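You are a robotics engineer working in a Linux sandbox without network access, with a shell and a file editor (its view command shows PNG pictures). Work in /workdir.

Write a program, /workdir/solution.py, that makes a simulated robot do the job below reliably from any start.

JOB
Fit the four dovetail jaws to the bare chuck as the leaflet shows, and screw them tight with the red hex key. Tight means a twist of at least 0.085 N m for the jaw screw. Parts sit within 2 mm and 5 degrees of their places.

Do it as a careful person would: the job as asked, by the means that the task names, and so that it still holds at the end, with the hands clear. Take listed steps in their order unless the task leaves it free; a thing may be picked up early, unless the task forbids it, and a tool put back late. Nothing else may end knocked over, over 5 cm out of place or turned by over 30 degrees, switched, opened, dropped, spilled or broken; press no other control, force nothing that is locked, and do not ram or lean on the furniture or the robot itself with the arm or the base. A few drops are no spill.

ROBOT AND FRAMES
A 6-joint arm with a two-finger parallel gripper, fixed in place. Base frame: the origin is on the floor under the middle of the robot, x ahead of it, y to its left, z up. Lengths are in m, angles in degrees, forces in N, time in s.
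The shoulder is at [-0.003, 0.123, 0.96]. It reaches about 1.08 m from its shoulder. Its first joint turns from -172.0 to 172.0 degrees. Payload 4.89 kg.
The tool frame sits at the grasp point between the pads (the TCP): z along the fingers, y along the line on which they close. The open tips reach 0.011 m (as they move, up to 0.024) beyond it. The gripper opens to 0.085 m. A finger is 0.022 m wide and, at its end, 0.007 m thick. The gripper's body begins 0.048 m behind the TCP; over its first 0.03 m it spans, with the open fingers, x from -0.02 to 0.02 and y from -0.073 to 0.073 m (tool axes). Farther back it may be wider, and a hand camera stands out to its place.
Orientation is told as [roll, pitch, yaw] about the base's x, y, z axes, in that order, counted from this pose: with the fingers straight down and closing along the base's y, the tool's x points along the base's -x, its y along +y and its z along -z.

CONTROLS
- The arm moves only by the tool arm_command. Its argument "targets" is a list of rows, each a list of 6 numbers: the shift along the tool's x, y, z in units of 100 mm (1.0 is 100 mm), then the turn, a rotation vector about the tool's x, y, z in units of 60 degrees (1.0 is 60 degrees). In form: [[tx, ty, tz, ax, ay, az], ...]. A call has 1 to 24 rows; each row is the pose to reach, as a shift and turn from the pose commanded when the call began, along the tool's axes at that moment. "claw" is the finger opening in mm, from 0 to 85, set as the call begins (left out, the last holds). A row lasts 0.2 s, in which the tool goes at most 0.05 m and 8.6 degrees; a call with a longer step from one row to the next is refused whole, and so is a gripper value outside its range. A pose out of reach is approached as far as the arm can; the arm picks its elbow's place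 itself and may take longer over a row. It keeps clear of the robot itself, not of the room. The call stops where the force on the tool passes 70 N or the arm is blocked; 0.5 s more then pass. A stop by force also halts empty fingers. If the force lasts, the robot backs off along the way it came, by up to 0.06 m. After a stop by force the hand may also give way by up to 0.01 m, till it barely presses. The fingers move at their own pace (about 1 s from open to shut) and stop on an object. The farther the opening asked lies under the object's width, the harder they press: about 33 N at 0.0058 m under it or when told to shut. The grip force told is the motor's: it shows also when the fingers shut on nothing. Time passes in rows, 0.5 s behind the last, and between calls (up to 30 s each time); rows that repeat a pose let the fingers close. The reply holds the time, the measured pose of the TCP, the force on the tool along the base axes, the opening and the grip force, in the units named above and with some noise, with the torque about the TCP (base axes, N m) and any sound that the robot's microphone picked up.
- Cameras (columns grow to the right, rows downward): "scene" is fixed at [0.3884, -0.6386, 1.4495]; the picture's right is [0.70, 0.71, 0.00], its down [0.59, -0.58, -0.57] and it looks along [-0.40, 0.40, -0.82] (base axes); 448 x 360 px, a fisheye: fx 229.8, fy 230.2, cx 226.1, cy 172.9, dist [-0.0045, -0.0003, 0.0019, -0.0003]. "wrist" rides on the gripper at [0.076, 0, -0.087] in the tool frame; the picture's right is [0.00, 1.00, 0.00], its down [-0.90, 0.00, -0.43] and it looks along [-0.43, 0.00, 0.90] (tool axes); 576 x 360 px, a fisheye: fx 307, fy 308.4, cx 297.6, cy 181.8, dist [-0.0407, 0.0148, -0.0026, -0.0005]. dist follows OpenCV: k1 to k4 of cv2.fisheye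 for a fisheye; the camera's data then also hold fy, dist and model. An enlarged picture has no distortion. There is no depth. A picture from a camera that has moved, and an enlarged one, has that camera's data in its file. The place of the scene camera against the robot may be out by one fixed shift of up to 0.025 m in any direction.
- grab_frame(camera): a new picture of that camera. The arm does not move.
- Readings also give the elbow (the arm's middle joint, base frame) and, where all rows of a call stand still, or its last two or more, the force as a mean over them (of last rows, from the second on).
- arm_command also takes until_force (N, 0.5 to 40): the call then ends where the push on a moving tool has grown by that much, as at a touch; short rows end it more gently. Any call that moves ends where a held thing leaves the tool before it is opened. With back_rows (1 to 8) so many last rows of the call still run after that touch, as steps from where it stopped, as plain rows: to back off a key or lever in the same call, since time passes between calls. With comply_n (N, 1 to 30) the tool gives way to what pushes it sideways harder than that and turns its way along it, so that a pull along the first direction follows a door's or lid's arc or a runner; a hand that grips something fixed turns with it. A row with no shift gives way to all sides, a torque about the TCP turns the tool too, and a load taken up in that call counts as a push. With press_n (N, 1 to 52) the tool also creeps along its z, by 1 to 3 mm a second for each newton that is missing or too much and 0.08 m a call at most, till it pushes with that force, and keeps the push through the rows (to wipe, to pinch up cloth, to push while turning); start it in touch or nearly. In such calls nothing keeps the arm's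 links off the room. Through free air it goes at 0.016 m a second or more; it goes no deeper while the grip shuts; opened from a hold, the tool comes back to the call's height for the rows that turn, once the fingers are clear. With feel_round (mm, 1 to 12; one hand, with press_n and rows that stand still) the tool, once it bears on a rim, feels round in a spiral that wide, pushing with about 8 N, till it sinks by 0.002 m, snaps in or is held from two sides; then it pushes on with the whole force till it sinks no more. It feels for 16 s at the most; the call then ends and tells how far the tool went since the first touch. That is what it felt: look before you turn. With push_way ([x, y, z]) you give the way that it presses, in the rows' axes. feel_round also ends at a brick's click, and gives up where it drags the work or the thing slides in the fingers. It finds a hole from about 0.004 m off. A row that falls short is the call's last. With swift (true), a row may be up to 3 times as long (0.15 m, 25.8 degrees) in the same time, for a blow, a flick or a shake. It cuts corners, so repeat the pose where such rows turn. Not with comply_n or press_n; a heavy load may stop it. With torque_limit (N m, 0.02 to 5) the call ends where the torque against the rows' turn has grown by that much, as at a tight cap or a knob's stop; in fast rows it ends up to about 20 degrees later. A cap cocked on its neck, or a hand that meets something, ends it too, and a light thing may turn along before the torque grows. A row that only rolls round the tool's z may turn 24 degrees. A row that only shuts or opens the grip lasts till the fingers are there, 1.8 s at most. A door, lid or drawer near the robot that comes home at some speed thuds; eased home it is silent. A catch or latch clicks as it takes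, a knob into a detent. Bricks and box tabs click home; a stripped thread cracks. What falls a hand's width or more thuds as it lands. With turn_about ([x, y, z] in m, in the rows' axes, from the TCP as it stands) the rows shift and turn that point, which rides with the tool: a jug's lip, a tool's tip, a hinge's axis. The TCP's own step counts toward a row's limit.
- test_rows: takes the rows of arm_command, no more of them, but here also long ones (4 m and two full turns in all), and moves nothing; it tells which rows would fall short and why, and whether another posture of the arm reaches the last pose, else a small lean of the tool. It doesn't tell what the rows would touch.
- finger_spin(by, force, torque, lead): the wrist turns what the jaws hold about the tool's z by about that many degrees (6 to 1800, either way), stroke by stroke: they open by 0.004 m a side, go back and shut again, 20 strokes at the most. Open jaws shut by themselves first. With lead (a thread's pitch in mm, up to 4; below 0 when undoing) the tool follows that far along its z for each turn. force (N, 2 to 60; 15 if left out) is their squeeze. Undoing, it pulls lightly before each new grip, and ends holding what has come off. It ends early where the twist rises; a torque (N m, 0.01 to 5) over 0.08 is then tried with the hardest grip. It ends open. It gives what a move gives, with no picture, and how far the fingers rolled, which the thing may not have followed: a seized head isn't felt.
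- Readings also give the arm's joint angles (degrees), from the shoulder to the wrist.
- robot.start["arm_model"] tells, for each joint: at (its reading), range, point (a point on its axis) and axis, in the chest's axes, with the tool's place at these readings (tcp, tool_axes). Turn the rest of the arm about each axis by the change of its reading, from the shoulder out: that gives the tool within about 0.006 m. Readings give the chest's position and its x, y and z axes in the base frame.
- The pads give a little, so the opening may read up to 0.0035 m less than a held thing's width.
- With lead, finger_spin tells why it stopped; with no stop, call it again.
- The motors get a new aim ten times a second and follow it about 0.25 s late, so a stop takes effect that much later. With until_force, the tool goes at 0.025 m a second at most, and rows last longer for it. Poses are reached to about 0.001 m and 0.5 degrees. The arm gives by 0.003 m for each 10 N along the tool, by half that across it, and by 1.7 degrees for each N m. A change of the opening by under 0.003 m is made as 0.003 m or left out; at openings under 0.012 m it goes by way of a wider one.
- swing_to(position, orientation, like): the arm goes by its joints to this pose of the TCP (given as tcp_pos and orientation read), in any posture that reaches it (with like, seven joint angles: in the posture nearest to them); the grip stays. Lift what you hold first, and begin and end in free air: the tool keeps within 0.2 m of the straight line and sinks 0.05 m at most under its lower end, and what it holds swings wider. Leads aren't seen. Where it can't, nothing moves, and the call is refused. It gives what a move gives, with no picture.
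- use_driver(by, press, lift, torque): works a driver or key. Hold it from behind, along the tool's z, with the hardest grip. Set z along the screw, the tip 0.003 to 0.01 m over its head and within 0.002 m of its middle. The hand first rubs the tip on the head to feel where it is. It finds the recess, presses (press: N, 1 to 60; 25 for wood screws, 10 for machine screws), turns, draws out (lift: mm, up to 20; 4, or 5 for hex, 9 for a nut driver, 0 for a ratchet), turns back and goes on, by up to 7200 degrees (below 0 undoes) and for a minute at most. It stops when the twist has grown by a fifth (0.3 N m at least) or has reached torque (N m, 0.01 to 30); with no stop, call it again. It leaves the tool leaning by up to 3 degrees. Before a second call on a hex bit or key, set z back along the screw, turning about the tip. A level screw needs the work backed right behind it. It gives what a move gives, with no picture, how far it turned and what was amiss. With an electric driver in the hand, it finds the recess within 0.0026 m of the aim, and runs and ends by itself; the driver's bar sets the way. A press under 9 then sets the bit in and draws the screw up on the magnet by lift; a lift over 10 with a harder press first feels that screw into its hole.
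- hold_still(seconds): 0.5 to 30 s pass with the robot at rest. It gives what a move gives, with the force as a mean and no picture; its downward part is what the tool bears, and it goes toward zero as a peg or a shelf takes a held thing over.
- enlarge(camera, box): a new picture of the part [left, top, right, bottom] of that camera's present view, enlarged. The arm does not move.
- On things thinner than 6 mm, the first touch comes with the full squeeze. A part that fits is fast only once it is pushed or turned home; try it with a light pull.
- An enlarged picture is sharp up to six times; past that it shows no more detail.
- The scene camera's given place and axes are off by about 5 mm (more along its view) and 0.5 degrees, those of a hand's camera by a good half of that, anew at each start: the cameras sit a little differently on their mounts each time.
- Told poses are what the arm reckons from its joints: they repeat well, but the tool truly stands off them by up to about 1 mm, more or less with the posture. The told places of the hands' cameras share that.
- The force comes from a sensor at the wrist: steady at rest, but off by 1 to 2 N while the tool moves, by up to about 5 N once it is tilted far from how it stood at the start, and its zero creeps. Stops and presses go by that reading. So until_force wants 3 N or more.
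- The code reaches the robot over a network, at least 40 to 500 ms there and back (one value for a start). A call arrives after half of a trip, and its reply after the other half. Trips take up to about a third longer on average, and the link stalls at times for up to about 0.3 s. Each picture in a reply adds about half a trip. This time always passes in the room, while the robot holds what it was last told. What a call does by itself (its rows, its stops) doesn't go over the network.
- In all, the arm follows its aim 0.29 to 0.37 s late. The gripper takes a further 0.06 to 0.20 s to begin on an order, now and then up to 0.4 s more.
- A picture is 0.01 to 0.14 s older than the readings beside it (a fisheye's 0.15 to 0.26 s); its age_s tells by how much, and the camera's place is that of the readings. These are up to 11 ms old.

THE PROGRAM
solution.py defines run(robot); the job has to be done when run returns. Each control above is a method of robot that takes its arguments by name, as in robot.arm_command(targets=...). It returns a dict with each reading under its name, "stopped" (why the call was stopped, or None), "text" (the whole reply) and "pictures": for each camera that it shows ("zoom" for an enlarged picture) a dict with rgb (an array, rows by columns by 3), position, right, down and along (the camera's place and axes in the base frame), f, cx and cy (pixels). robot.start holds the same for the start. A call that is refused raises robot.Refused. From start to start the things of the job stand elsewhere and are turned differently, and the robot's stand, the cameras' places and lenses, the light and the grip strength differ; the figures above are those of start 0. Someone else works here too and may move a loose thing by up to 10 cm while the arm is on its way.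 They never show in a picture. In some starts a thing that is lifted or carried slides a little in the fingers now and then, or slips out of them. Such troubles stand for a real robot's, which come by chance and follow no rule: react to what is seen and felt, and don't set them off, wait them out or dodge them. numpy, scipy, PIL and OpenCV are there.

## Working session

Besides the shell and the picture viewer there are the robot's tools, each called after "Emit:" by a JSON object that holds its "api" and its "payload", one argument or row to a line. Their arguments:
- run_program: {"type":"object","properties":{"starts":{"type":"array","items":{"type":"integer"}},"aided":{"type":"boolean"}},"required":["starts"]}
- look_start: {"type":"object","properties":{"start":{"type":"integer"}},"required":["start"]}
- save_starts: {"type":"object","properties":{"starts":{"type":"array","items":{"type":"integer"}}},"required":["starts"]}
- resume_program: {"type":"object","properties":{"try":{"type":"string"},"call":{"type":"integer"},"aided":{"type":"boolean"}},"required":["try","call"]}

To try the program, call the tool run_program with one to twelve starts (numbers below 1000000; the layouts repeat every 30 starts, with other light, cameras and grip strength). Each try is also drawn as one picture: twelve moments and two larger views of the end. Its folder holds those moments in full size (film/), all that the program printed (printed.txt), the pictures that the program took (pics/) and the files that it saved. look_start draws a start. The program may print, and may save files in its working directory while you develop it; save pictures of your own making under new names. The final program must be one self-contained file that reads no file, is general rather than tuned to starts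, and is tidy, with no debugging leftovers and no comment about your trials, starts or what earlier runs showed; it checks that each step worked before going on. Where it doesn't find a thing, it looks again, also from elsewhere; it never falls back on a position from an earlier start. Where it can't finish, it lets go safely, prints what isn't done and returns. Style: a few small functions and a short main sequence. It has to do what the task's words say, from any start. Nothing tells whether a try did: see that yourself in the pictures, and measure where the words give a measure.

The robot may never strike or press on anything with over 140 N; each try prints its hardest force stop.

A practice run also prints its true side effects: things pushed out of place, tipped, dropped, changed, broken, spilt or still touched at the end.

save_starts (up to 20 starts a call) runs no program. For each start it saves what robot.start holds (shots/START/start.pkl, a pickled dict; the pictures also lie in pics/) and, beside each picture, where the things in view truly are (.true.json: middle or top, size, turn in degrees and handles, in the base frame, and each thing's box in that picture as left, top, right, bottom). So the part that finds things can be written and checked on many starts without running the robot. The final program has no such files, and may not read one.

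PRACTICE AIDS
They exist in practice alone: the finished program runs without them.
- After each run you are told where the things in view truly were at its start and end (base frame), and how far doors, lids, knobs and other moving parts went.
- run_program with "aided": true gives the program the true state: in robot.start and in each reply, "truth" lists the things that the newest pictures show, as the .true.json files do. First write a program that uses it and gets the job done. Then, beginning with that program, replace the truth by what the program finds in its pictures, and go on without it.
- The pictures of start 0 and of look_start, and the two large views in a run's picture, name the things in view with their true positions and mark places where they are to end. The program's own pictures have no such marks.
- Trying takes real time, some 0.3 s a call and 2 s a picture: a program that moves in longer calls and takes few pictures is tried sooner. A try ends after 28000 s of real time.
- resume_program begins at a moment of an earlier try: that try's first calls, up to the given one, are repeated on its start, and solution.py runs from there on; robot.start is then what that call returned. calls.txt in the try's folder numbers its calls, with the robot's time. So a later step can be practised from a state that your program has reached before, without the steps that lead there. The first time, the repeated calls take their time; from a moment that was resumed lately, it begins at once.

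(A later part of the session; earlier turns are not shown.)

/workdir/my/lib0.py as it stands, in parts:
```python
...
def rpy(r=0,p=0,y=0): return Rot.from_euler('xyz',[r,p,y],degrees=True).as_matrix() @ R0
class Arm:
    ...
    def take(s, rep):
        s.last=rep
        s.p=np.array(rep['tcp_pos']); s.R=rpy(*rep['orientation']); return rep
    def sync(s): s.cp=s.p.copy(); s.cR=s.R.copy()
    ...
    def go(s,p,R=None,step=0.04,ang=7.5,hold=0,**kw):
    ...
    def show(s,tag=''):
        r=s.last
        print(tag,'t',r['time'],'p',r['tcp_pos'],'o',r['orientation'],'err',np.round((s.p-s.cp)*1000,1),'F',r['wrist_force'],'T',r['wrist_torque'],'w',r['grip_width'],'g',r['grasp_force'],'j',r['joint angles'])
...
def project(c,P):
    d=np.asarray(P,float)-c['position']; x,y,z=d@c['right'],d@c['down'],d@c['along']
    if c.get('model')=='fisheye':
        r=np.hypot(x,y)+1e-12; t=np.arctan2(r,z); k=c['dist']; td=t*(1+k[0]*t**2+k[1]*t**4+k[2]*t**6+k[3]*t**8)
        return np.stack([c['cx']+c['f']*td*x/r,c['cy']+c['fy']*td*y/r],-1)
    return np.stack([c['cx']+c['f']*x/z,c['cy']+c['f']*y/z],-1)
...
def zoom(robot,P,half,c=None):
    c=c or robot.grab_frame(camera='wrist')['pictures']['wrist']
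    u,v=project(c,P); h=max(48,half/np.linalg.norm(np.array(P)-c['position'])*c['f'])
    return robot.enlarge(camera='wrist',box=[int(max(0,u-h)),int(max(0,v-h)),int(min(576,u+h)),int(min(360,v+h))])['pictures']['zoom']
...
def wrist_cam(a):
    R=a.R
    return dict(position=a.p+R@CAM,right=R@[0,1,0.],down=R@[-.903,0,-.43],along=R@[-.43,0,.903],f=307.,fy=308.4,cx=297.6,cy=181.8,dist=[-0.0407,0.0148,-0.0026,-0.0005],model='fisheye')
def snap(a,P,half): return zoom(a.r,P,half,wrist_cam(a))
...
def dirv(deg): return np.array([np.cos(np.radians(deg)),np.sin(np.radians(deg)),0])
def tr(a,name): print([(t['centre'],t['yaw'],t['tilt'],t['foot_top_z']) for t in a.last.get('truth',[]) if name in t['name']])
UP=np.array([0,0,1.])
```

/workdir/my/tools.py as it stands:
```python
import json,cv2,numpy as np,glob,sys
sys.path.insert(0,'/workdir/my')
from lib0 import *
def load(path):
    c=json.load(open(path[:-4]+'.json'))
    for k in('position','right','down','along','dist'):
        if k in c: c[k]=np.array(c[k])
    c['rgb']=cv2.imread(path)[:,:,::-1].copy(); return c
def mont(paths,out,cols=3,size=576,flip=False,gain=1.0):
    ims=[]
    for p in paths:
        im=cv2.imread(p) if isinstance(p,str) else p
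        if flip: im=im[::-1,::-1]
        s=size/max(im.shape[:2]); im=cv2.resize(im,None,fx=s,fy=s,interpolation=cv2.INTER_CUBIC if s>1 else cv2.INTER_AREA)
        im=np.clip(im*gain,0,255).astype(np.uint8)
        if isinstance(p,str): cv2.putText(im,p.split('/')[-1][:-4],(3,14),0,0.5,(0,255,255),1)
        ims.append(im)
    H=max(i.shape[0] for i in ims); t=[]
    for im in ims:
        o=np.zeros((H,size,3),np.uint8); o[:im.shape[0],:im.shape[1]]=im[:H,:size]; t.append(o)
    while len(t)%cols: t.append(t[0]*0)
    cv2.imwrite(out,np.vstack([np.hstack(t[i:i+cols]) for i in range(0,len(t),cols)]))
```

```bash
cd /workdir; cut -c1-170 runs/006_start0/printed.txt | head -18; python3 -c "
import sys; sys.path.insert(0,'my')
from tools import *
mont(sorted(glob.glob('runs/006_start0/pics/*zoom.png')),'my/v.png',cols=4,size=440,flip=True,gain=1.4)"
```

```text
fine t 5.2 p [0.599, 0.2693, 0.7994] o [0.0, 0.0, 85.7] err [ 0.1  0.5 -0.6] F [1.1, -0.2, -0.3] T [0.04, 0.16, -0.01] w 0.0243 g 0.1 j [13.7, 30.7, 0.0, 105.7, 136.4, 89
fine t 6.5 p [0.5987, 0.2689, 0.8004] o [0.0, -0.1, 85.7] err [-0.2  0.6 -0.2] F [0.6, -0.1, -0.2] T [0.03, 0.08, -0.01] w 0.0243 g 0.1 j [13.6, 30.5, 0.0, 105.8, 136.3, 
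fine t 7.8 p [0.5987, 0.2689, 0.8003] o [0.0, -0.1, 85.7] err [-0.4  0.7  0.1] F [0.7, 0.0, -0.6] T [0.01, 0.1, -0.01] w 0.0243 g 0.2 j [13.6, 30.6, 0.0, 105.8, 136.3, 90
down t 10.3 p [0.5992, 0.2685, 0.7794] o [0.0, -0.1, 85.7] err [0.1 0.3 0.2] F [0.3, -0.3, -0.2] T [0.05, 0.05, -0.01] w 0.0243 g 0.0 j [13.6, 32.8, 0.0, 106.2, 139.0, 90
shut t 13.3 p [0.5992, 0.2685, 0.7796] o [-0.1, -0.1, 85.7] err [0.1 0.3 0.4] F [1.1, -0.2, 0.3] T [0.01, 0.01, 0.01] w 0.0127 g 32.3 j [13.6, 32.7, 0.0, 106.3, 139.2, 90
[([0.9, 0.194, 0.753], 128.0, 0, [0.74, 0.767]), ([0.608, 0.268, 0.754], -4.0, 1, [0.74, 0.768]), ([0.816, 0.346, 0.753], -83.0, 0, [0.74, 0.767]), ([0.723, 0.309, 0.753]
up t 15.2 p [0.5983, 0.2684, 0.8791] o [0.0, 0.0, 85.7] err [-0.8  0.2 -0.1] F [0.7, 0.0, -1.2] T [0.0, 0.1, -0.04] w 0.0127 g 32.7 j [13.6, 23.3, 0.0, 102.4, 125.7, 89.9
[([0.9, 0.194, 0.753], 128.0, 0, [0.74, 0.767]), ([0.607, 0.268, 0.853], -4.0, 1, [0.839, 0.867]), ([0.816, 0.346, 0.753], -83.0, 0, [0.74, 0.767]), ([0.723, 0.309, 0.753
fine t 20.3 p [0.781, 0.15, 0.8649] o [0.1, 0.1, 0.1] err [-0.2  0.4 -0.1] F [0.1, 0.1, -1.4] T [0.01, 0.03, -0.01] w 0.0127 g 32.3 j [1.3, 40.3, 0.0, 76.5, 116.7, 89.9, 
fine t 21.6 p [0.7811, 0.15, 0.8649] o [0.1, 0.1, 0.1] err [-0.3  0.8 -0.2] F [0.0, 0.2, -1.6] T [0.0, 0.01, -0.01] w 0.0127 g 33.0 j [1.3, 40.3, 0.0, 76.5, 116.7, 89.9, 
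fine t 22.9 p [0.7816, 0.1496, 0.8649] o [-0.3, -0.2, 0.1] err [ 0.1  0.8 -0.3] F [0.1, 0.1, -1.3] T [-0.01, 0.02, -0.04] w 0.0127 g 32.6 j [1.3, 40.2, 0.0, 76.7, 117.2, 
[([0.9, 0.194, 0.753], 128.0, 0, [0.74, 0.767]), ([0.782, 0.141, 0.839], -90.0, 1, [0.825, 0.853]), ([0.816, 0.346, 0.753], -83.0, 0, [0.74, 0.767]), ([0.723, 0.309, 0.75
in t 24.9 p [0.7816, 0.1493, 0.8632] o [-0.3, -0.2, 0.1] err [0.1 0.5 0. ] F [0.4, -0.2, -1.1] T [0.06, 0.04, -0.02] w 0.0127 g 32.5 j [1.3, 40.4, 0.0, 76.8, 117.4, 90.3,
in t 26.4 p [0.7819, 0.1494, 0.8604] o [-0.3, -0.2, 0.1] err [ 0.4  0.6 -0.8] F [0.5, 0.0, -1.6] T [0.01, 0.07, -0.02] w 0.0127 g 32.3 j [1.3, 40.5, 0.0, 76.9, 117.7, 90.
in t 27.9 p [0.7818, 0.1492, 0.8594] o [-0.3, -0.2, 0.1] err [0.3 0.4 0.2] F [0.8, -0.3, -1.1] T [0.08, 0.11, -0.02] w 0.0127 g 32.4 j [1.3, 40.6, 0.0, 77.0, 117.8, 90.3,
STOP stopped in row 3: the force on the tool changed by as much as was asked; the commanded pose now lies on the row's line, as far along as the tool got
in t 29.9 p [0.7819, 0.149, 0.8594] o [-0.3, -0.2, 0.1] err [0. 0. 0.] F [0.9, -0.1, 0.1] T [0.05, 0.09, -0.02] w 0.0127 g 32.8 j [1.3, 40.6, 0.0, 77.0, 117.8, 90.3, 1.2]
[([0.9, 0.194, 0.753], 128.0, 0, [0.74, 0.767]), ([0.782, 0.141, 0.833], -90.0, 1, [0.819, 0.847]), ([0.816, 0.346, 0.753], -83.0, 0, [0.74, 0.767]), ([0.723, 0.309, 0.75
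```

View /workdir/my/v.png

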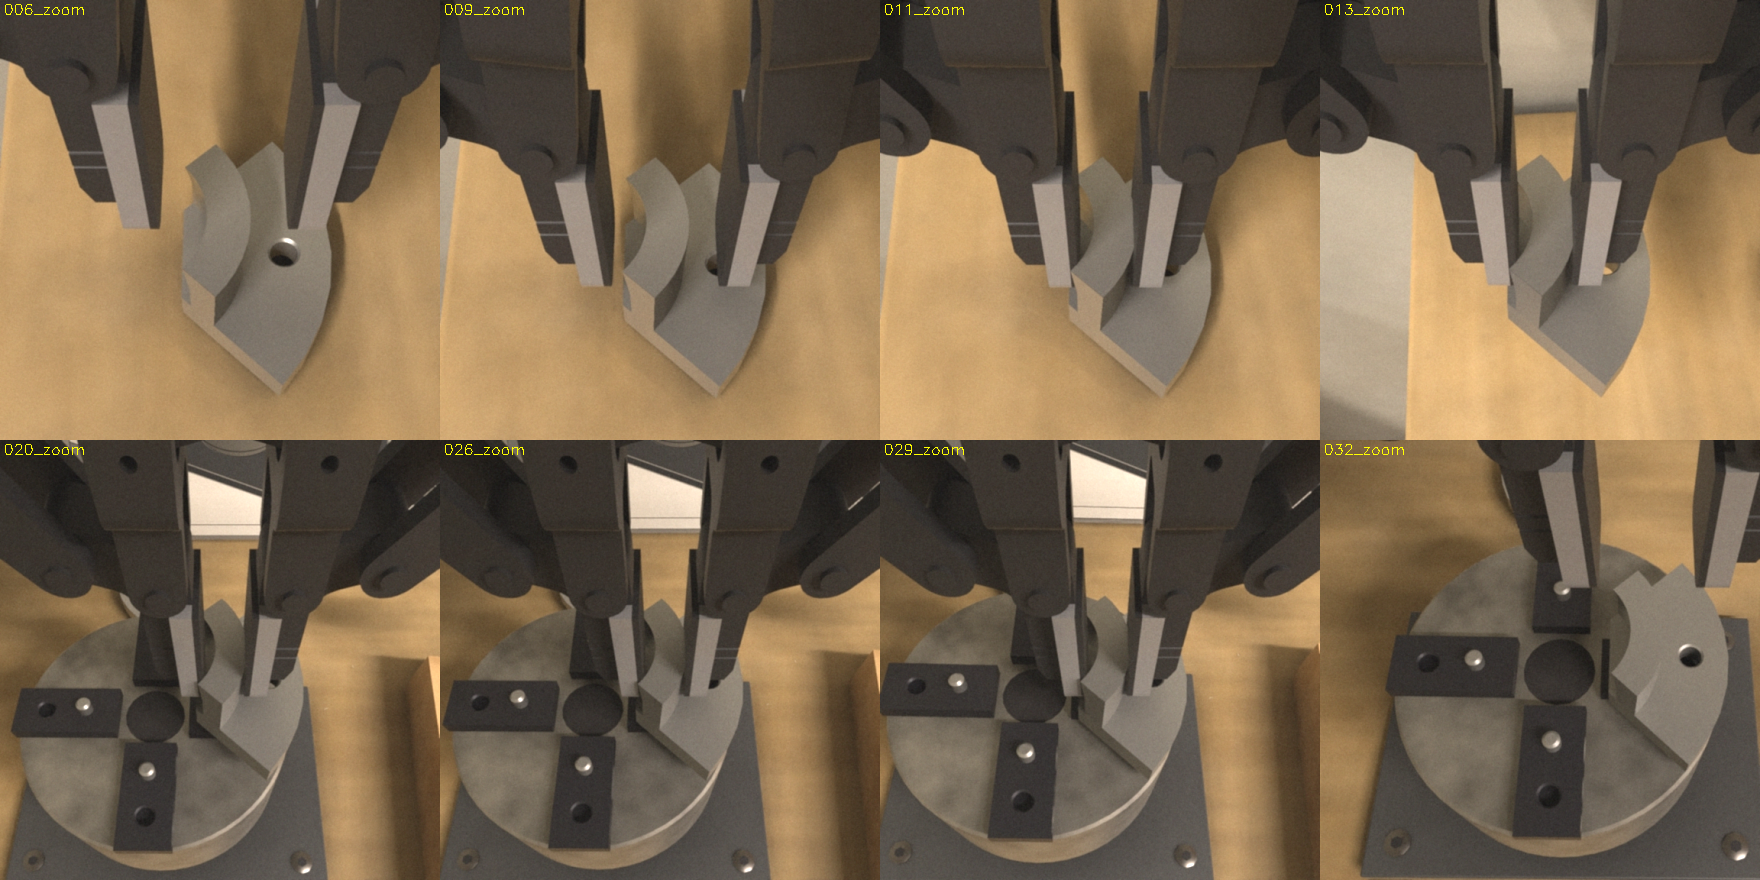

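```bash
cd /workdir && cat my/lib0.py > solution.py; cat >> solution.py <<'EOF'
def run(robot):
    a=Arm(robot)
    C=np.array([0.7812,0.1748,0]); S=np.array([0.6272,0.0312,0])
    R=rpy(0,0,0); g=S+R[:,0]*0.005
    a.go(a.cp+UP*0.03,R)
    a.go(g+UP*0.9,R,claw=20); a.go(g+UP*0.82,R,hold=1); snap(a,S+UP*0.783,0.025)
    a.go(g+UP*0.785,step=0.002,until_force=4); a.show('rack')
    a.go(g+UP*(a.p[2]+0.007),hold=1); a.show('head'); snap(a,S+UP*0.783,0.025)
    a.go(a.cp,claw=0,hold=5); a.show('shut'); tr(a,'screw')
    a.go(a.cp+UP*0.02,step=0.005); a.show('up'); tr(a,'screw'); snap(a,a.p-UP*0.025,0.025)
    a.go(a.cp+UP*0.08)
    R=rpy(0,0,90); H=C+dirv(-90)*0.04; g=H+R[:,0]*0.005
    a.go(g+UP*0.9,R); a.go(g+UP*0.867,R,hold=1); a.show('over'); snap(a,a.p-UP*0.03,0.025); tr(a,'screw')
    a.go(g+UP*0.845,step=0.001,until_force=4); a.show('in'); snap(a,a.p-UP*0.03,0.025); tr(a,'screw')
    if a.p[2]>0.858:
        rep=a.go(a.cp,hold=3,press_n=5,feel_round=2); a.show('feel'); print(rep['text']); a.sync(); tr(a,'screw')
    a.go(a.cp,claw=17,hold=3); a.show('open'); a.go(a.cp+UP*0.03,hold=1); snap(a,H+UP*0.83,0.025); tr(a,'screw')
    # key
    K=np.array([0.8182,0.0125,0]); R=rpy(0,0,84)
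    a.go(a.cp+UP*0.05,claw=35); a.go(K+UP*0.92,R,hold=1); snap(a,K+UP*0.83,0.06); tr(a,'key')
    a.go(K+UP*0.843,step=0.01,until_force=5); a.show('key'); 
    a.go(a.cp,claw=0,hold=5); a.show('shut'); tr(a,'key')
    a.go(a.cp+UP*0.05,step=0.01); a.show('up'); tr(a,'key'); snap(a,a.p-UP*0.04,0.07)
    a.go(a.cp+UP*0.07)
    a.go(H+UP*0.96,rpy(0,0,0)); a.go(H+UP*0.942,hold=1); a.show('over'); snap(a,H+UP*0.84,0.03); tr(a,'key')
    rep=a.take(robot.use_driver(by=2000,press=10,lift=5,torque=0.15)); print(rep['text']); a.sync(); tr(a,'screw'); tr(a,'key'); snap(a,H+UP*0.84,0.03)
EOF
```

```text
(no output)
```

Emit:
{"api": "resume_program", "payload": {
  "try": "runs/006_start0",
  "call": 26,
  "aided": true
}}

```text
start 0: the program ran to its end; ended at 153 s after 33 calls; force stops 0; side effects: cj key is still touched; picture: runs/007_start0/film.png
truly, at the start (base frame, m): dovetail jaw middle [0.9, 0.194, 0.753], turned 128.0 degrees; dovetail jaw middle [0.606, 0.268, 0.753], turned -4.0 degrees; dovetail jaw middle [0.816, 0.346, 0.753], turned -83.0 degrees; dovetail jaw middle [0.723, 0.309, 0.753], turned -171.0 degrees; jaw screw middle [0.626, 0.031, 0.774], turned 174.0 degrees
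truly, at the end (base frame, m): dovetail jaw middle [0.9, 0.194, 0.753], turned 128.0 degrees; dovetail jaw middle [0.78, 0.142, 0.829], turned -89.0 degrees; dovetail jaw middle [0.816, 0.346, 0.753], turned -83.0 degrees; dovetail jaw middle [0.723, 0.309, 0.753], turned -171.0 degrees; jaw screw middle [0.78, 0.136, 0.825], turned 79.0 degrees; jaw screw middle [0.764, 0.017, 0.774], turned 174.0 degrees; red hex key middle [0.78, 0.136, 0.893], turned 44.0 degrees; screw rack middle [0.718, 0.022, 0.758], turned -96.0 degrees; chuck jaws leaflet middle [1.059, 0.139, 0.873], turned -89.0 degrees; cherry egg cup middle [0.705, -0.1, 0.76], turned -90.0 degrees; address label middle [0.85, -0.15, 0.815], turned -90.0 degrees; miniature volcano bowl middle [0.62, -0.1, 0.751], turned -70.0 degrees; label feeder middle [0.876, -0.15, 0.777], turned -90.0 degrees; walnut napkin ring middle [0.705, -0.185, 0.756], turned -90.0 degrees; purpleheart ring box middle [0.62, -0.185, 0.76], turned -90.0 degrees
truly, parts that move: postal carton left bottom flap turns from 90 (shut) to 0 (open) degrees: 0 at the start, 0 to 0 on the way, 0 at the end; postal carton left wall turns from 90 (shut) to 0 (open) degrees: 2 at the start, 2 to 2 on the way, 2 at the end; postal carton front bottom flap turns from 90 (shut) to 0 (open) degrees: 0 at the start, 0 to 0 on the way, 0 at the end; postal carton left top flap turns from 90 (shut) to 0 (open) degrees: 0 at the start, 0 to 0 on the way, 0 at the end
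.0, 77.8, 117.9, 89.3, -90.4]
time: 69.1
tcp_pos: [0.7805, 0.1309, 0.8543]
orientation: [0.4, -0.7, 89.9]
wrist_force: [0.5, 0.1, 0.3]
mean force: [-1.2, 0.49, 3.85]
wrist_torque: [0.06, 0.1, 0.01]
grip_width: 0.0097
grasp_force: 32.8
joint angles: [-0.5, 40.5, 0.0, 77.8, 117.9, 89.3, -90.4]
elbow: [0.336, 0.005, 1.283]
joints allow a turn about the tool's z of: [260.0, -80.0]
the tool went since the first touch: [-0.0012, 0.0016, -0.008]
chest position: [0.0, -0.0001, 0.9601]
chest axes: [[1.0, 0.0, 0.0], [0.0, 1.0, 0.0], [0.0, 0.0, 1.0]]
stopped in row 4: it sank and bears again, or is held from two sides; the commanded pose is now the measured one
[([0.78, 0.136, 0.827], -97.0, 0, [0.818, 0.836]), ([0.718, 0.022, 0.758], -96.0, 0, [0.74, 0.777])]
open t 71.2 p [0.7805, 0.1309, 0.8544] o [0.4, -0.6, 89.9] err [0.  0.  0.1] F [0.5, -0.1, -0.3] T [0.0, 0.07, 0.0] w 0.0167 g 0.0 j [-0.5, 40.5, 0.0, 77.8, 117.9, 89.4, -90.3]
[([0.78, 0.136, 0.827], -98.0, 0, [0.818, 0.836]), ([0.718, 0.022, 0.758], -96.0, 0, [0.74, 0.777])]
[([0.817, 0.012, 0.797], -96.0, 0, [0.744, 0.85])]
key t 80.7 p [0.8176, 0.0121, 0.8433] o [0.0, -0.1, 84.0] err [-0.6 -0.4  0.3] F [0.9, -0.1, 0.5] T [0.03, 0.15, -0.01] w 0.0348 g 0.0 j [-9.3, 44.3, 0.0, 72.8, 117.1, 89.9, -93.3]
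shut t 83.4 p [0.8176, 0.0121, 0.8434] o [0.0, -0.1, 84.0] err [-0.6 -0.4  0.4] F [1.0, -0.3, 0.6] T [0.06, 0.14, -0.02] w 0.0156 g 32.8 j [-9.3, 44.3, 0.0, 72.8, 117.2, 89.9, -93.3]
[([0.817, 0.012, 0.797], -96.0, 0, [0.744, 0.85])]
up t 85.5 p [0.8181, 0.0127, 0.8935] o [0.0, -0.1, 84.0] err [-0.1  0.2  0.5] F [0.7, -0.5, -1.0] T [0.1, 0.11, -0.04] w 0.0156 g 32.3 j [-9.2, 41.4, 0.0, 70.0, 111.4, 89.9, -93.3]
[([0.818, 0.012, 0.847], -96.0, 0, [0.794, 0.9])]
over t 92.0 p [0.781, 0.1354, 0.942] o [-0.4, 0.0, -0.2] err [-0.2  0.6  0. ] F [0.4, 0.1, -0.1] T [-0.01, 0.07, -0.02] w 0.0156 g 32.9 j [0.2, 35.8, 0.0, 72.1, 107.9, 90.4, 0.4]
[([0.78, 0.135, 0.896], 180.0, 0, [0.842, 0.949])]
time: 152.4
tcp_pos: [0.7793, 0.1355, 0.939]
orientation: [0.1, -0.5, -136.2]
wrist_force: [0.1, -0.1, -0.2]
wrist_torque: [0.03, 0.02, -0.06]
grip_width: 0.0156
grasp_force: 32.6
joint angles: [0.3, 35.8, 0.0, 72.5, 108.0, 90.5, 136.5]
elbow: [0.3089, 0.0079, 1.3049]
chest position: [0.0, -0.0001, 0.9601]
chest axes: [[1.0, 0.0, 0.0], [0.0, 1.0, 0.0], [0.0, 0.0, 1.0]]
turned: 340.0
[([0.78, 0.136, 0.825], 79.0, 0, [0.816, 0.834]), ([0.718, 0.022, 0.758], -96.0, 0, [0.74, 0.777])]
[([0.78, 0.136, 0.893], 44.0, 0, [0.84, 0.946])]
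```

```bash
cd /workdir; cut -c1-150 runs/007_start0/printed.txt | head -16; python3 -c "
import sys; sys.path.insert(0,'my')
from tools import *
mont(sorted(glob.glob('runs/007_start0/pics/*zoom.png'))[-10:],'my/v.png',cols=5,size=384,flip=True,gain=1.4)"
```

```text
STOP stopped in row 16: the force on the tool changed by as much as was asked; the commanded pose now lies on the row's line, as far along as the tool
rack t 48.5 p [0.6225, 0.0316, 0.794] o [0.0, 0.1, 0.2] err [0. 0. 0.] F [0.2, 0.1, 0.6] T [0.0, -0.01, -0.02] w 0.0199 g 0.1 j [-10.5, 27.5, 0.0, 112
head t 49.8 p [0.6223, 0.0316, 0.801] o [0.0, 0.1, 0.2] err [0.1 0.4 0. ] F [0.2, 0.0, -0.5] T [-0.01, 0.02, -0.02] w 0.0199 g 0.0 j [-10.5, 26.7, 0.0
shut t 52.9 p [0.6223, 0.0316, 0.8011] o [0.0, 0.1, 0.2] err [0.1 0.4 0.1] F [0.1, -0.2, -0.2] T [0.03, 0.02, -0.02] w 0.0097 g 32.5 j [-10.5, 26.7, 0
[([0.626, 0.032, 0.774], 174.0, 0, [0.765, 0.783]), ([0.672, 0.026, 0.774], 174.0, 0, [0.765, 0.783]), ([0.718, 0.022, 0.758], -96.0, 0, [0.74, 0.777]
up t 54.9 p [0.6218, 0.0313, 0.8207] o [0.0, 0.1, 0.2] err [-0.4  0.1 -0.3] F [0.8, 0.2, -0.5] T [-0.02, 0.14, -0.03] w 0.0097 g 32.6 j [-10.6, 24.5, 
[([0.626, 0.031, 0.793], 174.0, 0, [0.784, 0.802]), ([0.672, 0.026, 0.774], 174.0, 0, [0.765, 0.783]), ([0.718, 0.022, 0.758], -96.0, 0, [0.74, 0.777]
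over t 61.3 p [0.7814, 0.1294, 0.8676] o [0.1, -0.1, 89.8] err [ 0.2 -0.4  0.6] F [0.9, -0.1, -0.2] T [0.01, 0.14, 0.0] w 0.0097 g 32.9 j [-0.4, 39.6,
[([0.781, 0.134, 0.84], -97.0, 0, [0.831, 0.849]), ([0.672, 0.026, 0.774], 174.0, 0, [0.765, 0.783]), ([0.718, 0.022, 0.758], -96.0, 0, [0.74, 0.777])
STOP stopped in row 10: the force on the tool changed by as much as was asked; the commanded pose now lies on the row's line, as far along as the tool
in t 64.4 p [0.7815, 0.1292, 0.8623] o [0.1, -0.1, 89.8] err [0. 0. 0.] F [0.6, -0.5, 0.2] T [0.08, 0.08, -0.01] w 0.0097 g 32.5 j [-0.4, 40.0, 0.0, 7
[([0.781, 0.134, 0.835], -97.0, 0, [0.826, 0.844]), ([0.718, 0.022, 0.758], -96.0, 0, [0.74, 0.777])]
STOP stopped in row 4: it sank and bears again, or is held from two sides; the commanded pose is now the measured one
feel t 69.1 p [0.7805, 0.1309, 0.8543] o [0.4, -0.7, 89.9] err [0. 0. 0.] F [0.5, 0.1, 0.3] T [0.06, 0.1, 0.01] w 0.0097 g 32.8 j [-0.5, 40.5, 0.0, 77
time: 69.1
tcp_pos: [0.7805, 0.1309, 0.8543]
```

View /workdir/my/v.png

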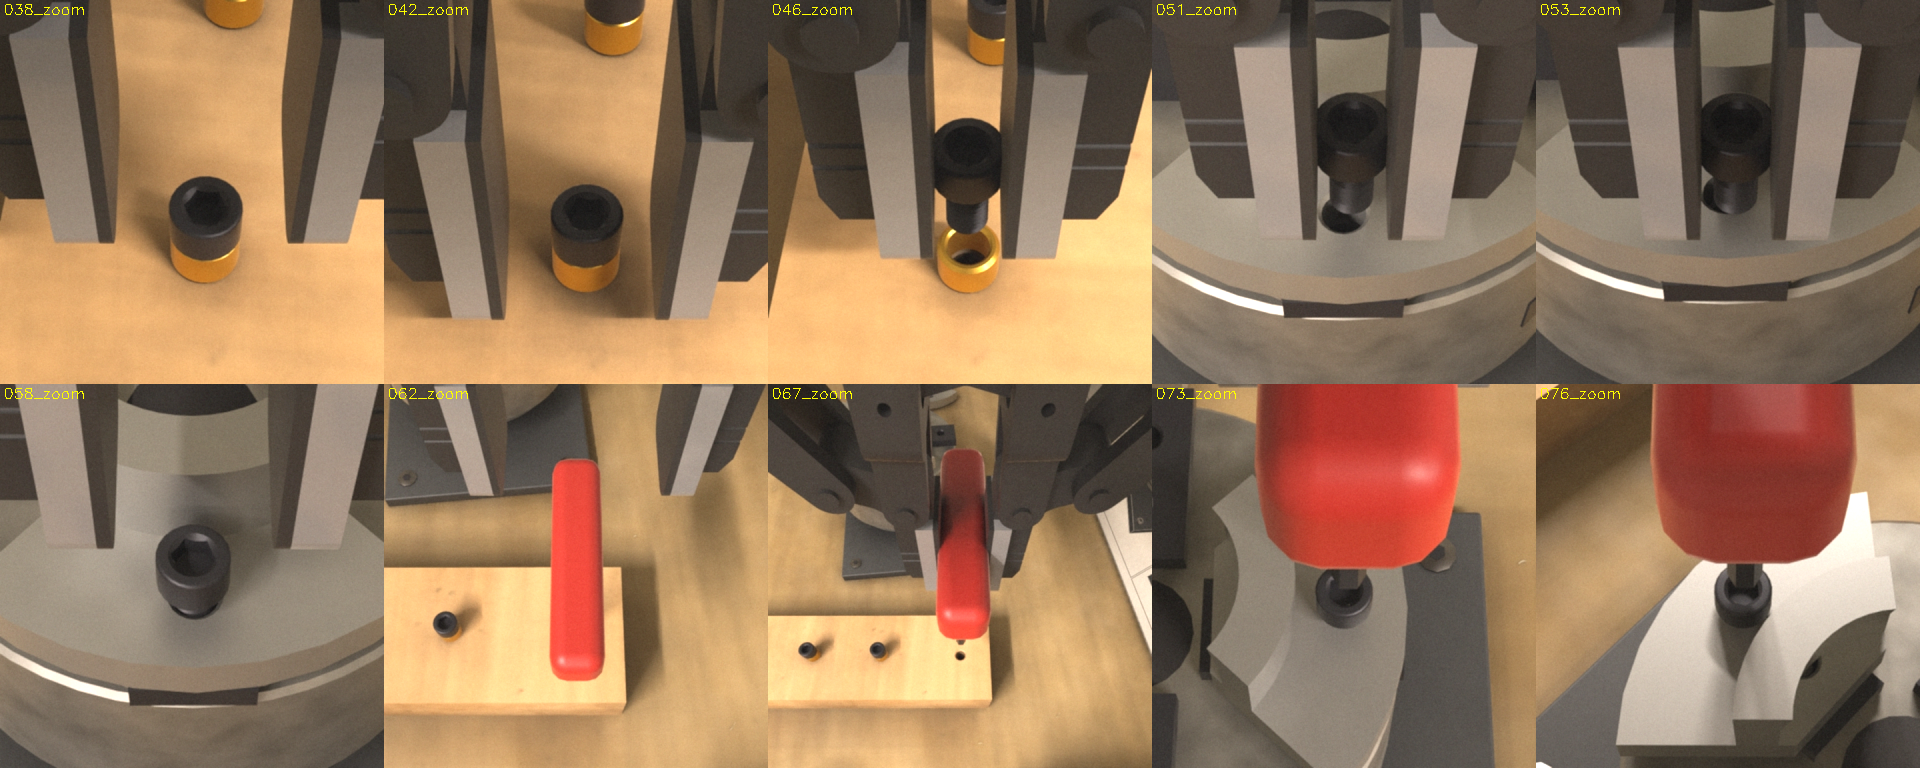

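```bash
cd /workdir; tail -5 runs/007_start0/calls.txt; cat my/lib0.py > solution.py; cat >> solution.py <<'EOF'
def run(robot):
    a=Arm(robot)
    H=np.array([0.7803,0.1353,0])
    for k in range(4):
        rep=a.take(robot.use_driver(by=2000,press=10,lift=5,torque=0.15)); a.sync(); a.show(); print(rep['stopped'],'|',rep['text'].split('\n')[12:],{k:v for k,v in rep.items() if k in('turned',)}); snap(a,H+UP*0.84,0.03); a.take(robot.hold_still(seconds=0.5)); tr(a,'jaw screw'); tr(a,'key'); 
        if rep['stopped']: break
EOF
```

```text
55 90.7 s arm_command
56 92.0 s arm_command
57 92.2 s enlarge
58 152.4 s use_driver
59 152.7 s enlarge
```

Emit:
{"api": "resume_program", "payload": {
  "try": "runs/007_start0",
  "call": 59,
  "aided": true
}}

```text
start 0: the program ran to its end; ended at 205 s after 3 calls; force stops 0; side effects: cj key is still touched; picture: runs/008_start0/film.png
truly, at the start (base frame, m): dovetail jaw middle [0.9, 0.194, 0.753], turned 128.0 degrees; dovetail jaw middle [0.606, 0.268, 0.753], turned -4.0 degrees; dovetail jaw middle [0.816, 0.346, 0.753], turned -83.0 degrees; dovetail jaw middle [0.723, 0.309, 0.753], turned -171.0 degrees; jaw screw middle [0.626, 0.031, 0.774], turned 174.0 degrees
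truly, at the end (base frame, m): dovetail jaw middle [0.9, 0.194, 0.753], turned 128.0 degrees; dovetail jaw middle [0.78, 0.142, 0.829], turned -89.0 degrees; dovetail jaw middle [0.816, 0.346, 0.753], turned -83.0 degrees; dovetail jaw middle [0.723, 0.309, 0.753], turned -171.0 degrees; jaw screw middle [0.78, 0.136, 0.823], turned -117.0 degrees; red hex key middle [0.78, 0.136, 0.881], turned 64.0 degrees; screw rack middle [0.718, 0.022, 0.758], turned -96.0 degrees; chuck jaws leaflet middle [1.059, 0.139, 0.873], turned -89.0 degrees; cherry egg cup middle [0.705, -0.1, 0.76], turned -90.0 degrees; address label middle [0.85, -0.15, 0.815], turned -90.0 degrees; miniature volcano bowl middle [0.62, -0.1, 0.751], turned -70.0 degrees; label feeder middle [0.876, -0.15, 0.777], turned -90.0 degrees; walnut napkin ring middle [0.705, -0.185, 0.756], turned -90.0 degrees; purpleheart ring box middle [0.62, -0.185, 0.76], turned -90.0 degrees
 t 203.6 p [0.7796, 0.1358, 0.9272] o [0.4, -0.9, -116.0] err [0. 0. 0.] F [0.5, 0.0, -0.1] T [0.02, 0.04, -0.01] w 0.0156 g 32.5 j [0.5, 36.4, 0.0, 73.5, 109.8, 91.0, 116.5]
the twist has grown | ['stopped: the twist has grown'] {'turned': 946.0}
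[([0.78, 0.136, 0.823], -117.0, 0, [0.814, 0.832]), ([0.672, 0.026, 0.774], 174.0, 0, [0.765, 0.783]), ([0.718, 0.022, 0.774], 174.0, 0, [0.765, 0.783]), ([0.764, 0.017, 0.774], 174.0, 0, [0.765, 0.783])]
[([0.78, 0.136, 0.881], 64.0, 1, [0.828, 0.935])]
```

```bash
cd /workdir && cat >> my/lib0.py <<'EOF'
def sample(img,uv):
    uv=np.asarray(uv,np.float32); sh=uv.shape[:-1]
    if uv.ndim==2: uv=uv[None]
    out=cv2.remap(img,uv[...,0],uv[...,1],cv2.INTER_LINEAR,borderMode=cv2.BORDER_REPLICATE)
    return out.reshape(sh+img.shape[2:])
def grid(centre,half,res,z):
    s=np.arange(-half,half+res/2,res); X,Y=np.meshgrid(centre[0]+s,centre[1]+s,indexing='ij')
    return np.stack([X,Y,np.full_like(X,z)],-1)
def spot_chuck(c):
    res=0.003; P=grid(c['position'],0.9,res,0.816); uv=project(c,P)
    g=sample(c['rgb'].mean(2).astype(np.float32),uv); g=np.log(g+10)
    inside=(uv[...,0]>0)&(uv[...,0]<575)&(uv[...,1]>0)&(uv[...,1]<359)
    s=np.arange(-16,17)*res; X,Y=np.meshgrid(s,s,indexing='ij'); r=np.hypot(X,Y); ring=((r>0.017)&(r<0.046)).astype(np.float32); n=ring.sum()
    f=lambda im,k: cv2.filter2D(im,-1,k.astype(np.float32))
    t=np.arctan2(Y,X); cs,sn=f(g,-ring*np.cos(4*t)),f(g,-ring*np.sin(4*t))
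    var=f(g*g,ring)-f(g,ring)**2/n
    score=np.hypot(cs,sn)/np.sqrt((np.maximum(var,0)+n*0.08**2)*n/2)*(f(inside.astype(np.float32),ring)>n-1)
    out=[]
    for _ in range(2):
        i,j=np.unravel_index(score.argmax(),score.shape); out.append((float(score[i,j]),P[i,j],np.degrees(np.arctan2(sn[i,j],cs[i,j]))/4))
        score[max(0,i-12):i+13,max(0,j-12):j+13]=0
    return out
EOF
python3 -c "
import sys; sys.path.insert(0,'my')
from tools import *
for s in range(20):
    d=pickle.load(open(f'shots/{s}/start.pkl','rb'))
    print(s,[(round(a,2),np.round(p[:2],3).tolist(),round(float(y),1)) for a,p,y in spot_chuck(d['pictures']['wrist'])])
"
```

```text
0 [(0.96, [0.643, -0.26], 44.7), (0.95, [0.802, -0.404], -44.8)]
1 [(1.03, [0.945, -0.51], 45.0), (0.94, [0.591, -0.303], 44.7)]
2 [(1.0, [0.613, -0.335], -44.9), (0.98, [0.391, 0.361], 44.0)]
3 [(1.0, [1.039, -0.244], 44.9), (0.95, [0.712, -0.619], 44.7)]
4 [(1.05, [1.053, -0.514], 44.5), (1.04, [0.621, 0.173], 44.5)]
5 [(0.99, [1.14, -0.662], 45.0), (0.98, [1.08, -0.587], 44.6)]
6 [(0.94, [0.638, -0.162], -44.9), (0.92, [0.785, -0.291], -44.4)]
7 [(0.99, [0.837, 1.026], -44.8), (0.97, [0.756, 1.038], 44.1)]
8 [(1.04, [1.08, -0.677], 44.6), (1.02, [1.17, -0.773], 45.0)]
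9 [(1.0, [1.037, -0.653], 44.9), (0.99, [1.115, -0.731], 44.8)]
10 [(0.98, [0.789, -0.608], -44.6), (0.97, [0.831, -0.611], -44.9)]
11 [(1.03, [1.084, -0.754], 44.4), (0.97, [0.781, -0.46], 44.8)]
12 [(0.95, [1.095, -1.094], -44.9), (0.94, [0.516, 0.163], 43.1)]
13 [(1.0, [0.515, 0.309], 44.5), (0.96, [0.725, -0.381], -44.9)]
14 [(0.94, [0.633, -0.528], 44.8), (0.93, [0.513, -0.555], 44.7)]
15 [(1.01, [0.464, 0.147], 44.6), (0.98, [0.674, -0.537], 44.9)]
16 [(0.97, [1.002, -0.679], 44.0), (0.95, [0.951, -0.625], -44.6)]
17 [(1.04, [1.083, -0.698], 44.7), (1.03, [1.134, -0.764], 45.0)]
18 [(1.05, [0.998, -0.616], 45.0), (0.95, [0.5, 0.326], 44.7)]
19 [(1.0, [1.046, -0.815], 44.8), (0.99, [1.082, -0.857], 44.9)]
```

```bash
cd /workdir && python3 - <<'EOF'
s=open('my/lib0.py').read()
s=s.replace("t=np.arctan2(Y,X); cs,sn=f(g,-ring*np.cos(4*t)),f(g,-ring*np.sin(4*t))","t=np.arctan2(Y,X); zm=lambda k: ring*(k-(k*ring).sum()/n); cs,sn=f(g,-zm(np.cos(4*t))),f(g,-zm(np.sin(4*t)))")
open('my/lib0.py','w').write(s)
EOF
python3 -c "
import sys; sys.path.insert(0,'my')
from tools import *
for s in range(20):
    d=pickle.load(open(f'shots/{s}/start.pkl','rb'))
    print(s,[(round(a,2),np.round(p[:2],3).tolist(),round(float(y),1)) for a,p,y in spot_chuck(d['pictures']['wrist'])])
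"
```

```text
0 [(0.76, [0.778, 0.172], -0.3), (0.53, [1.027, -0.296], 2.9)]
1 [(0.51, [0.534, 0.315], -2.2), (0.49, [0.675, 0.078], 3.4)]
2 [(0.49, [0.439, 0.109], -2.3), (0.47, [0.574, -0.206], 43.4)]
3 [(0.68, [0.832, 0.077], -0.1), (0.57, [0.97, -0.316], -20.7)]
4 [(0.73, [0.78, 0.074], -0.4), (0.58, [0.936, 0.041], 42.6)]
5 [(0.71, [0.777, 0.226], -0.8), (0.55, [0.714, 0.256], 43.2)]
6 [(0.61, [0.776, 0.228], -1.4), (0.49, [0.932, -0.36], -43.7)]
7 [(0.72, [0.501, 0.666], 44.5), (0.51, [0.543, 0.606], 24.1)]
8 [(0.71, [0.78, 0.13], -0.8), (0.67, [0.996, 0.034], 0.1)]
9 [(0.68, [0.728, 0.172], -0.5), (0.65, [0.944, 0.052], 6.2)]
10 [(0.7, [0.984, -0.164], 2.6), (0.58, [0.975, -0.254], -8.9)]
11 [(0.7, [0.778, 0.074], -1.0), (0.67, [1.009, -0.004], -2.6)]
12 [(0.71, [0.678, 0.121], -0.8), (0.6, [0.858, -0.068], 44.2)]
13 [(0.75, [0.722, 0.18], -0.2), (0.62, [0.41, 0.219], -2.6)]
14 [(0.74, [0.624, 0.114], -0.5), (0.65, [0.642, 0.051], 30.4)]
15 [(0.59, [0.626, 0.075], 0.3), (0.56, [0.656, -0.066], 2.6)]
16 [(0.58, [0.792, 0.44], 44.2), (0.49, [0.753, 0.437], -7.1)]
17 [(0.71, [0.774, 0.125], -0.4), (0.57, [0.741, 0.035], -6.9)]
18 [(0.72, [0.68, 0.218], -0.6), (0.55, [0.791, 0.191], 39.3)]
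19 [(0.69, [0.674, 0.073], -0.5), (0.67, [0.881, -0.107], -2.4)]
```

```bash
cd /workdir && cat my/lib0.py > solution.py; cat >> solution.py <<'EOF'
def run(robot):
    a=Arm(robot); out=[]
    def keep(tag,rep):
        a.take(rep); c=rep['pictures'].get('zoom') or rep['pictures']['wrist']
        out.append(dict(tag=tag,zoom=c,p=a.p,R=a.R,w=rep['grip_width'],j=rep['joint angles'],truth=rep.get('truth'))); return c
    def full(tag): return keep(tag,robot.grab_frame(camera='wrist'))
    def zm(tag,P,half):
        c=wrist_cam(a); u,v=project(c,P); h=max(48,half/np.linalg.norm(np.array(P)-c['position'])*c['f'])
        return keep(tag,robot.enlarge(camera='wrist',box=[int(max(0,u-h)),int(max(0,v-h)),int(min(576,u+h)),int(min(360,v+h))]))
    r=np.hypot(*a.p[:2]); p=a.p*min(1,0.48/r); p[2]=1.18
    a.go(p,rpy(0,-25,0),claw=85,hold=1); a.show('survey')
    c=full('survey'); cand=spot_chuck(c); print([(round(s,2),np.round(p[:2],3).tolist(),round(float(y),1)) for s,p,y in cand])
    _,C,yaw=cand[0]; az=np.degrees(np.arctan2(C[1],C[0])); yaw+=90*round((az-yaw)/90)
    if np.hypot(*C[:2])>0.9: 
        pickle.dump(out,open('data.pkl','wb')); return
    zm('verify',C,0.08)
    C[2]=0; X,Y=dirv(yaw),dirv(yaw+90); R=rpy(0,0,yaw)
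    a.go(C-0.22*X+UP*1.10,R,hold=1); full('overA')
    a.go(C-0.0*X+UP*1.10,R,hold=1); full('overB'); a.show('overB')
    a.go(C-0.03*X+UP*0.98,R,hold=1); zm('chuck',C+UP*0.82,0.07)
    for y in (0,-90,90):
        a.go(C+UP*0.88,rpy(0,0,yaw+y),hold=1); zm('chuck',C+UP*0.83,0.075)
    a.go(C+UP*0.98,R)
    T={}
    for o in out:
        for t in o['truth']:
            if 'centre' in t: T[(t['name'],tuple(t['centre']))]=t
    for (n,P),t in T.items():
        P=np.array(P)
        if n=='dovetail jaw':
            g=P-Y*max(0,(P-C)@Y-0.17)-X*0.03; g[2]=0.90
            a.go(g,R,hold=1); zm('jaw',P,0.07)
    for (n,P),t in T.items():
        P=np.array(P)
        if n=='screw rack':
            a.go(np.r_[a.cp[:2],0.98]); a.go(np.r_[P[:2],0.98]-X*0.05,R,hold=1); zm('rack',P,0.15)
    pickle.dump(out,open('data.pkl','wb'))
EOF
```

```text
(no output)
```

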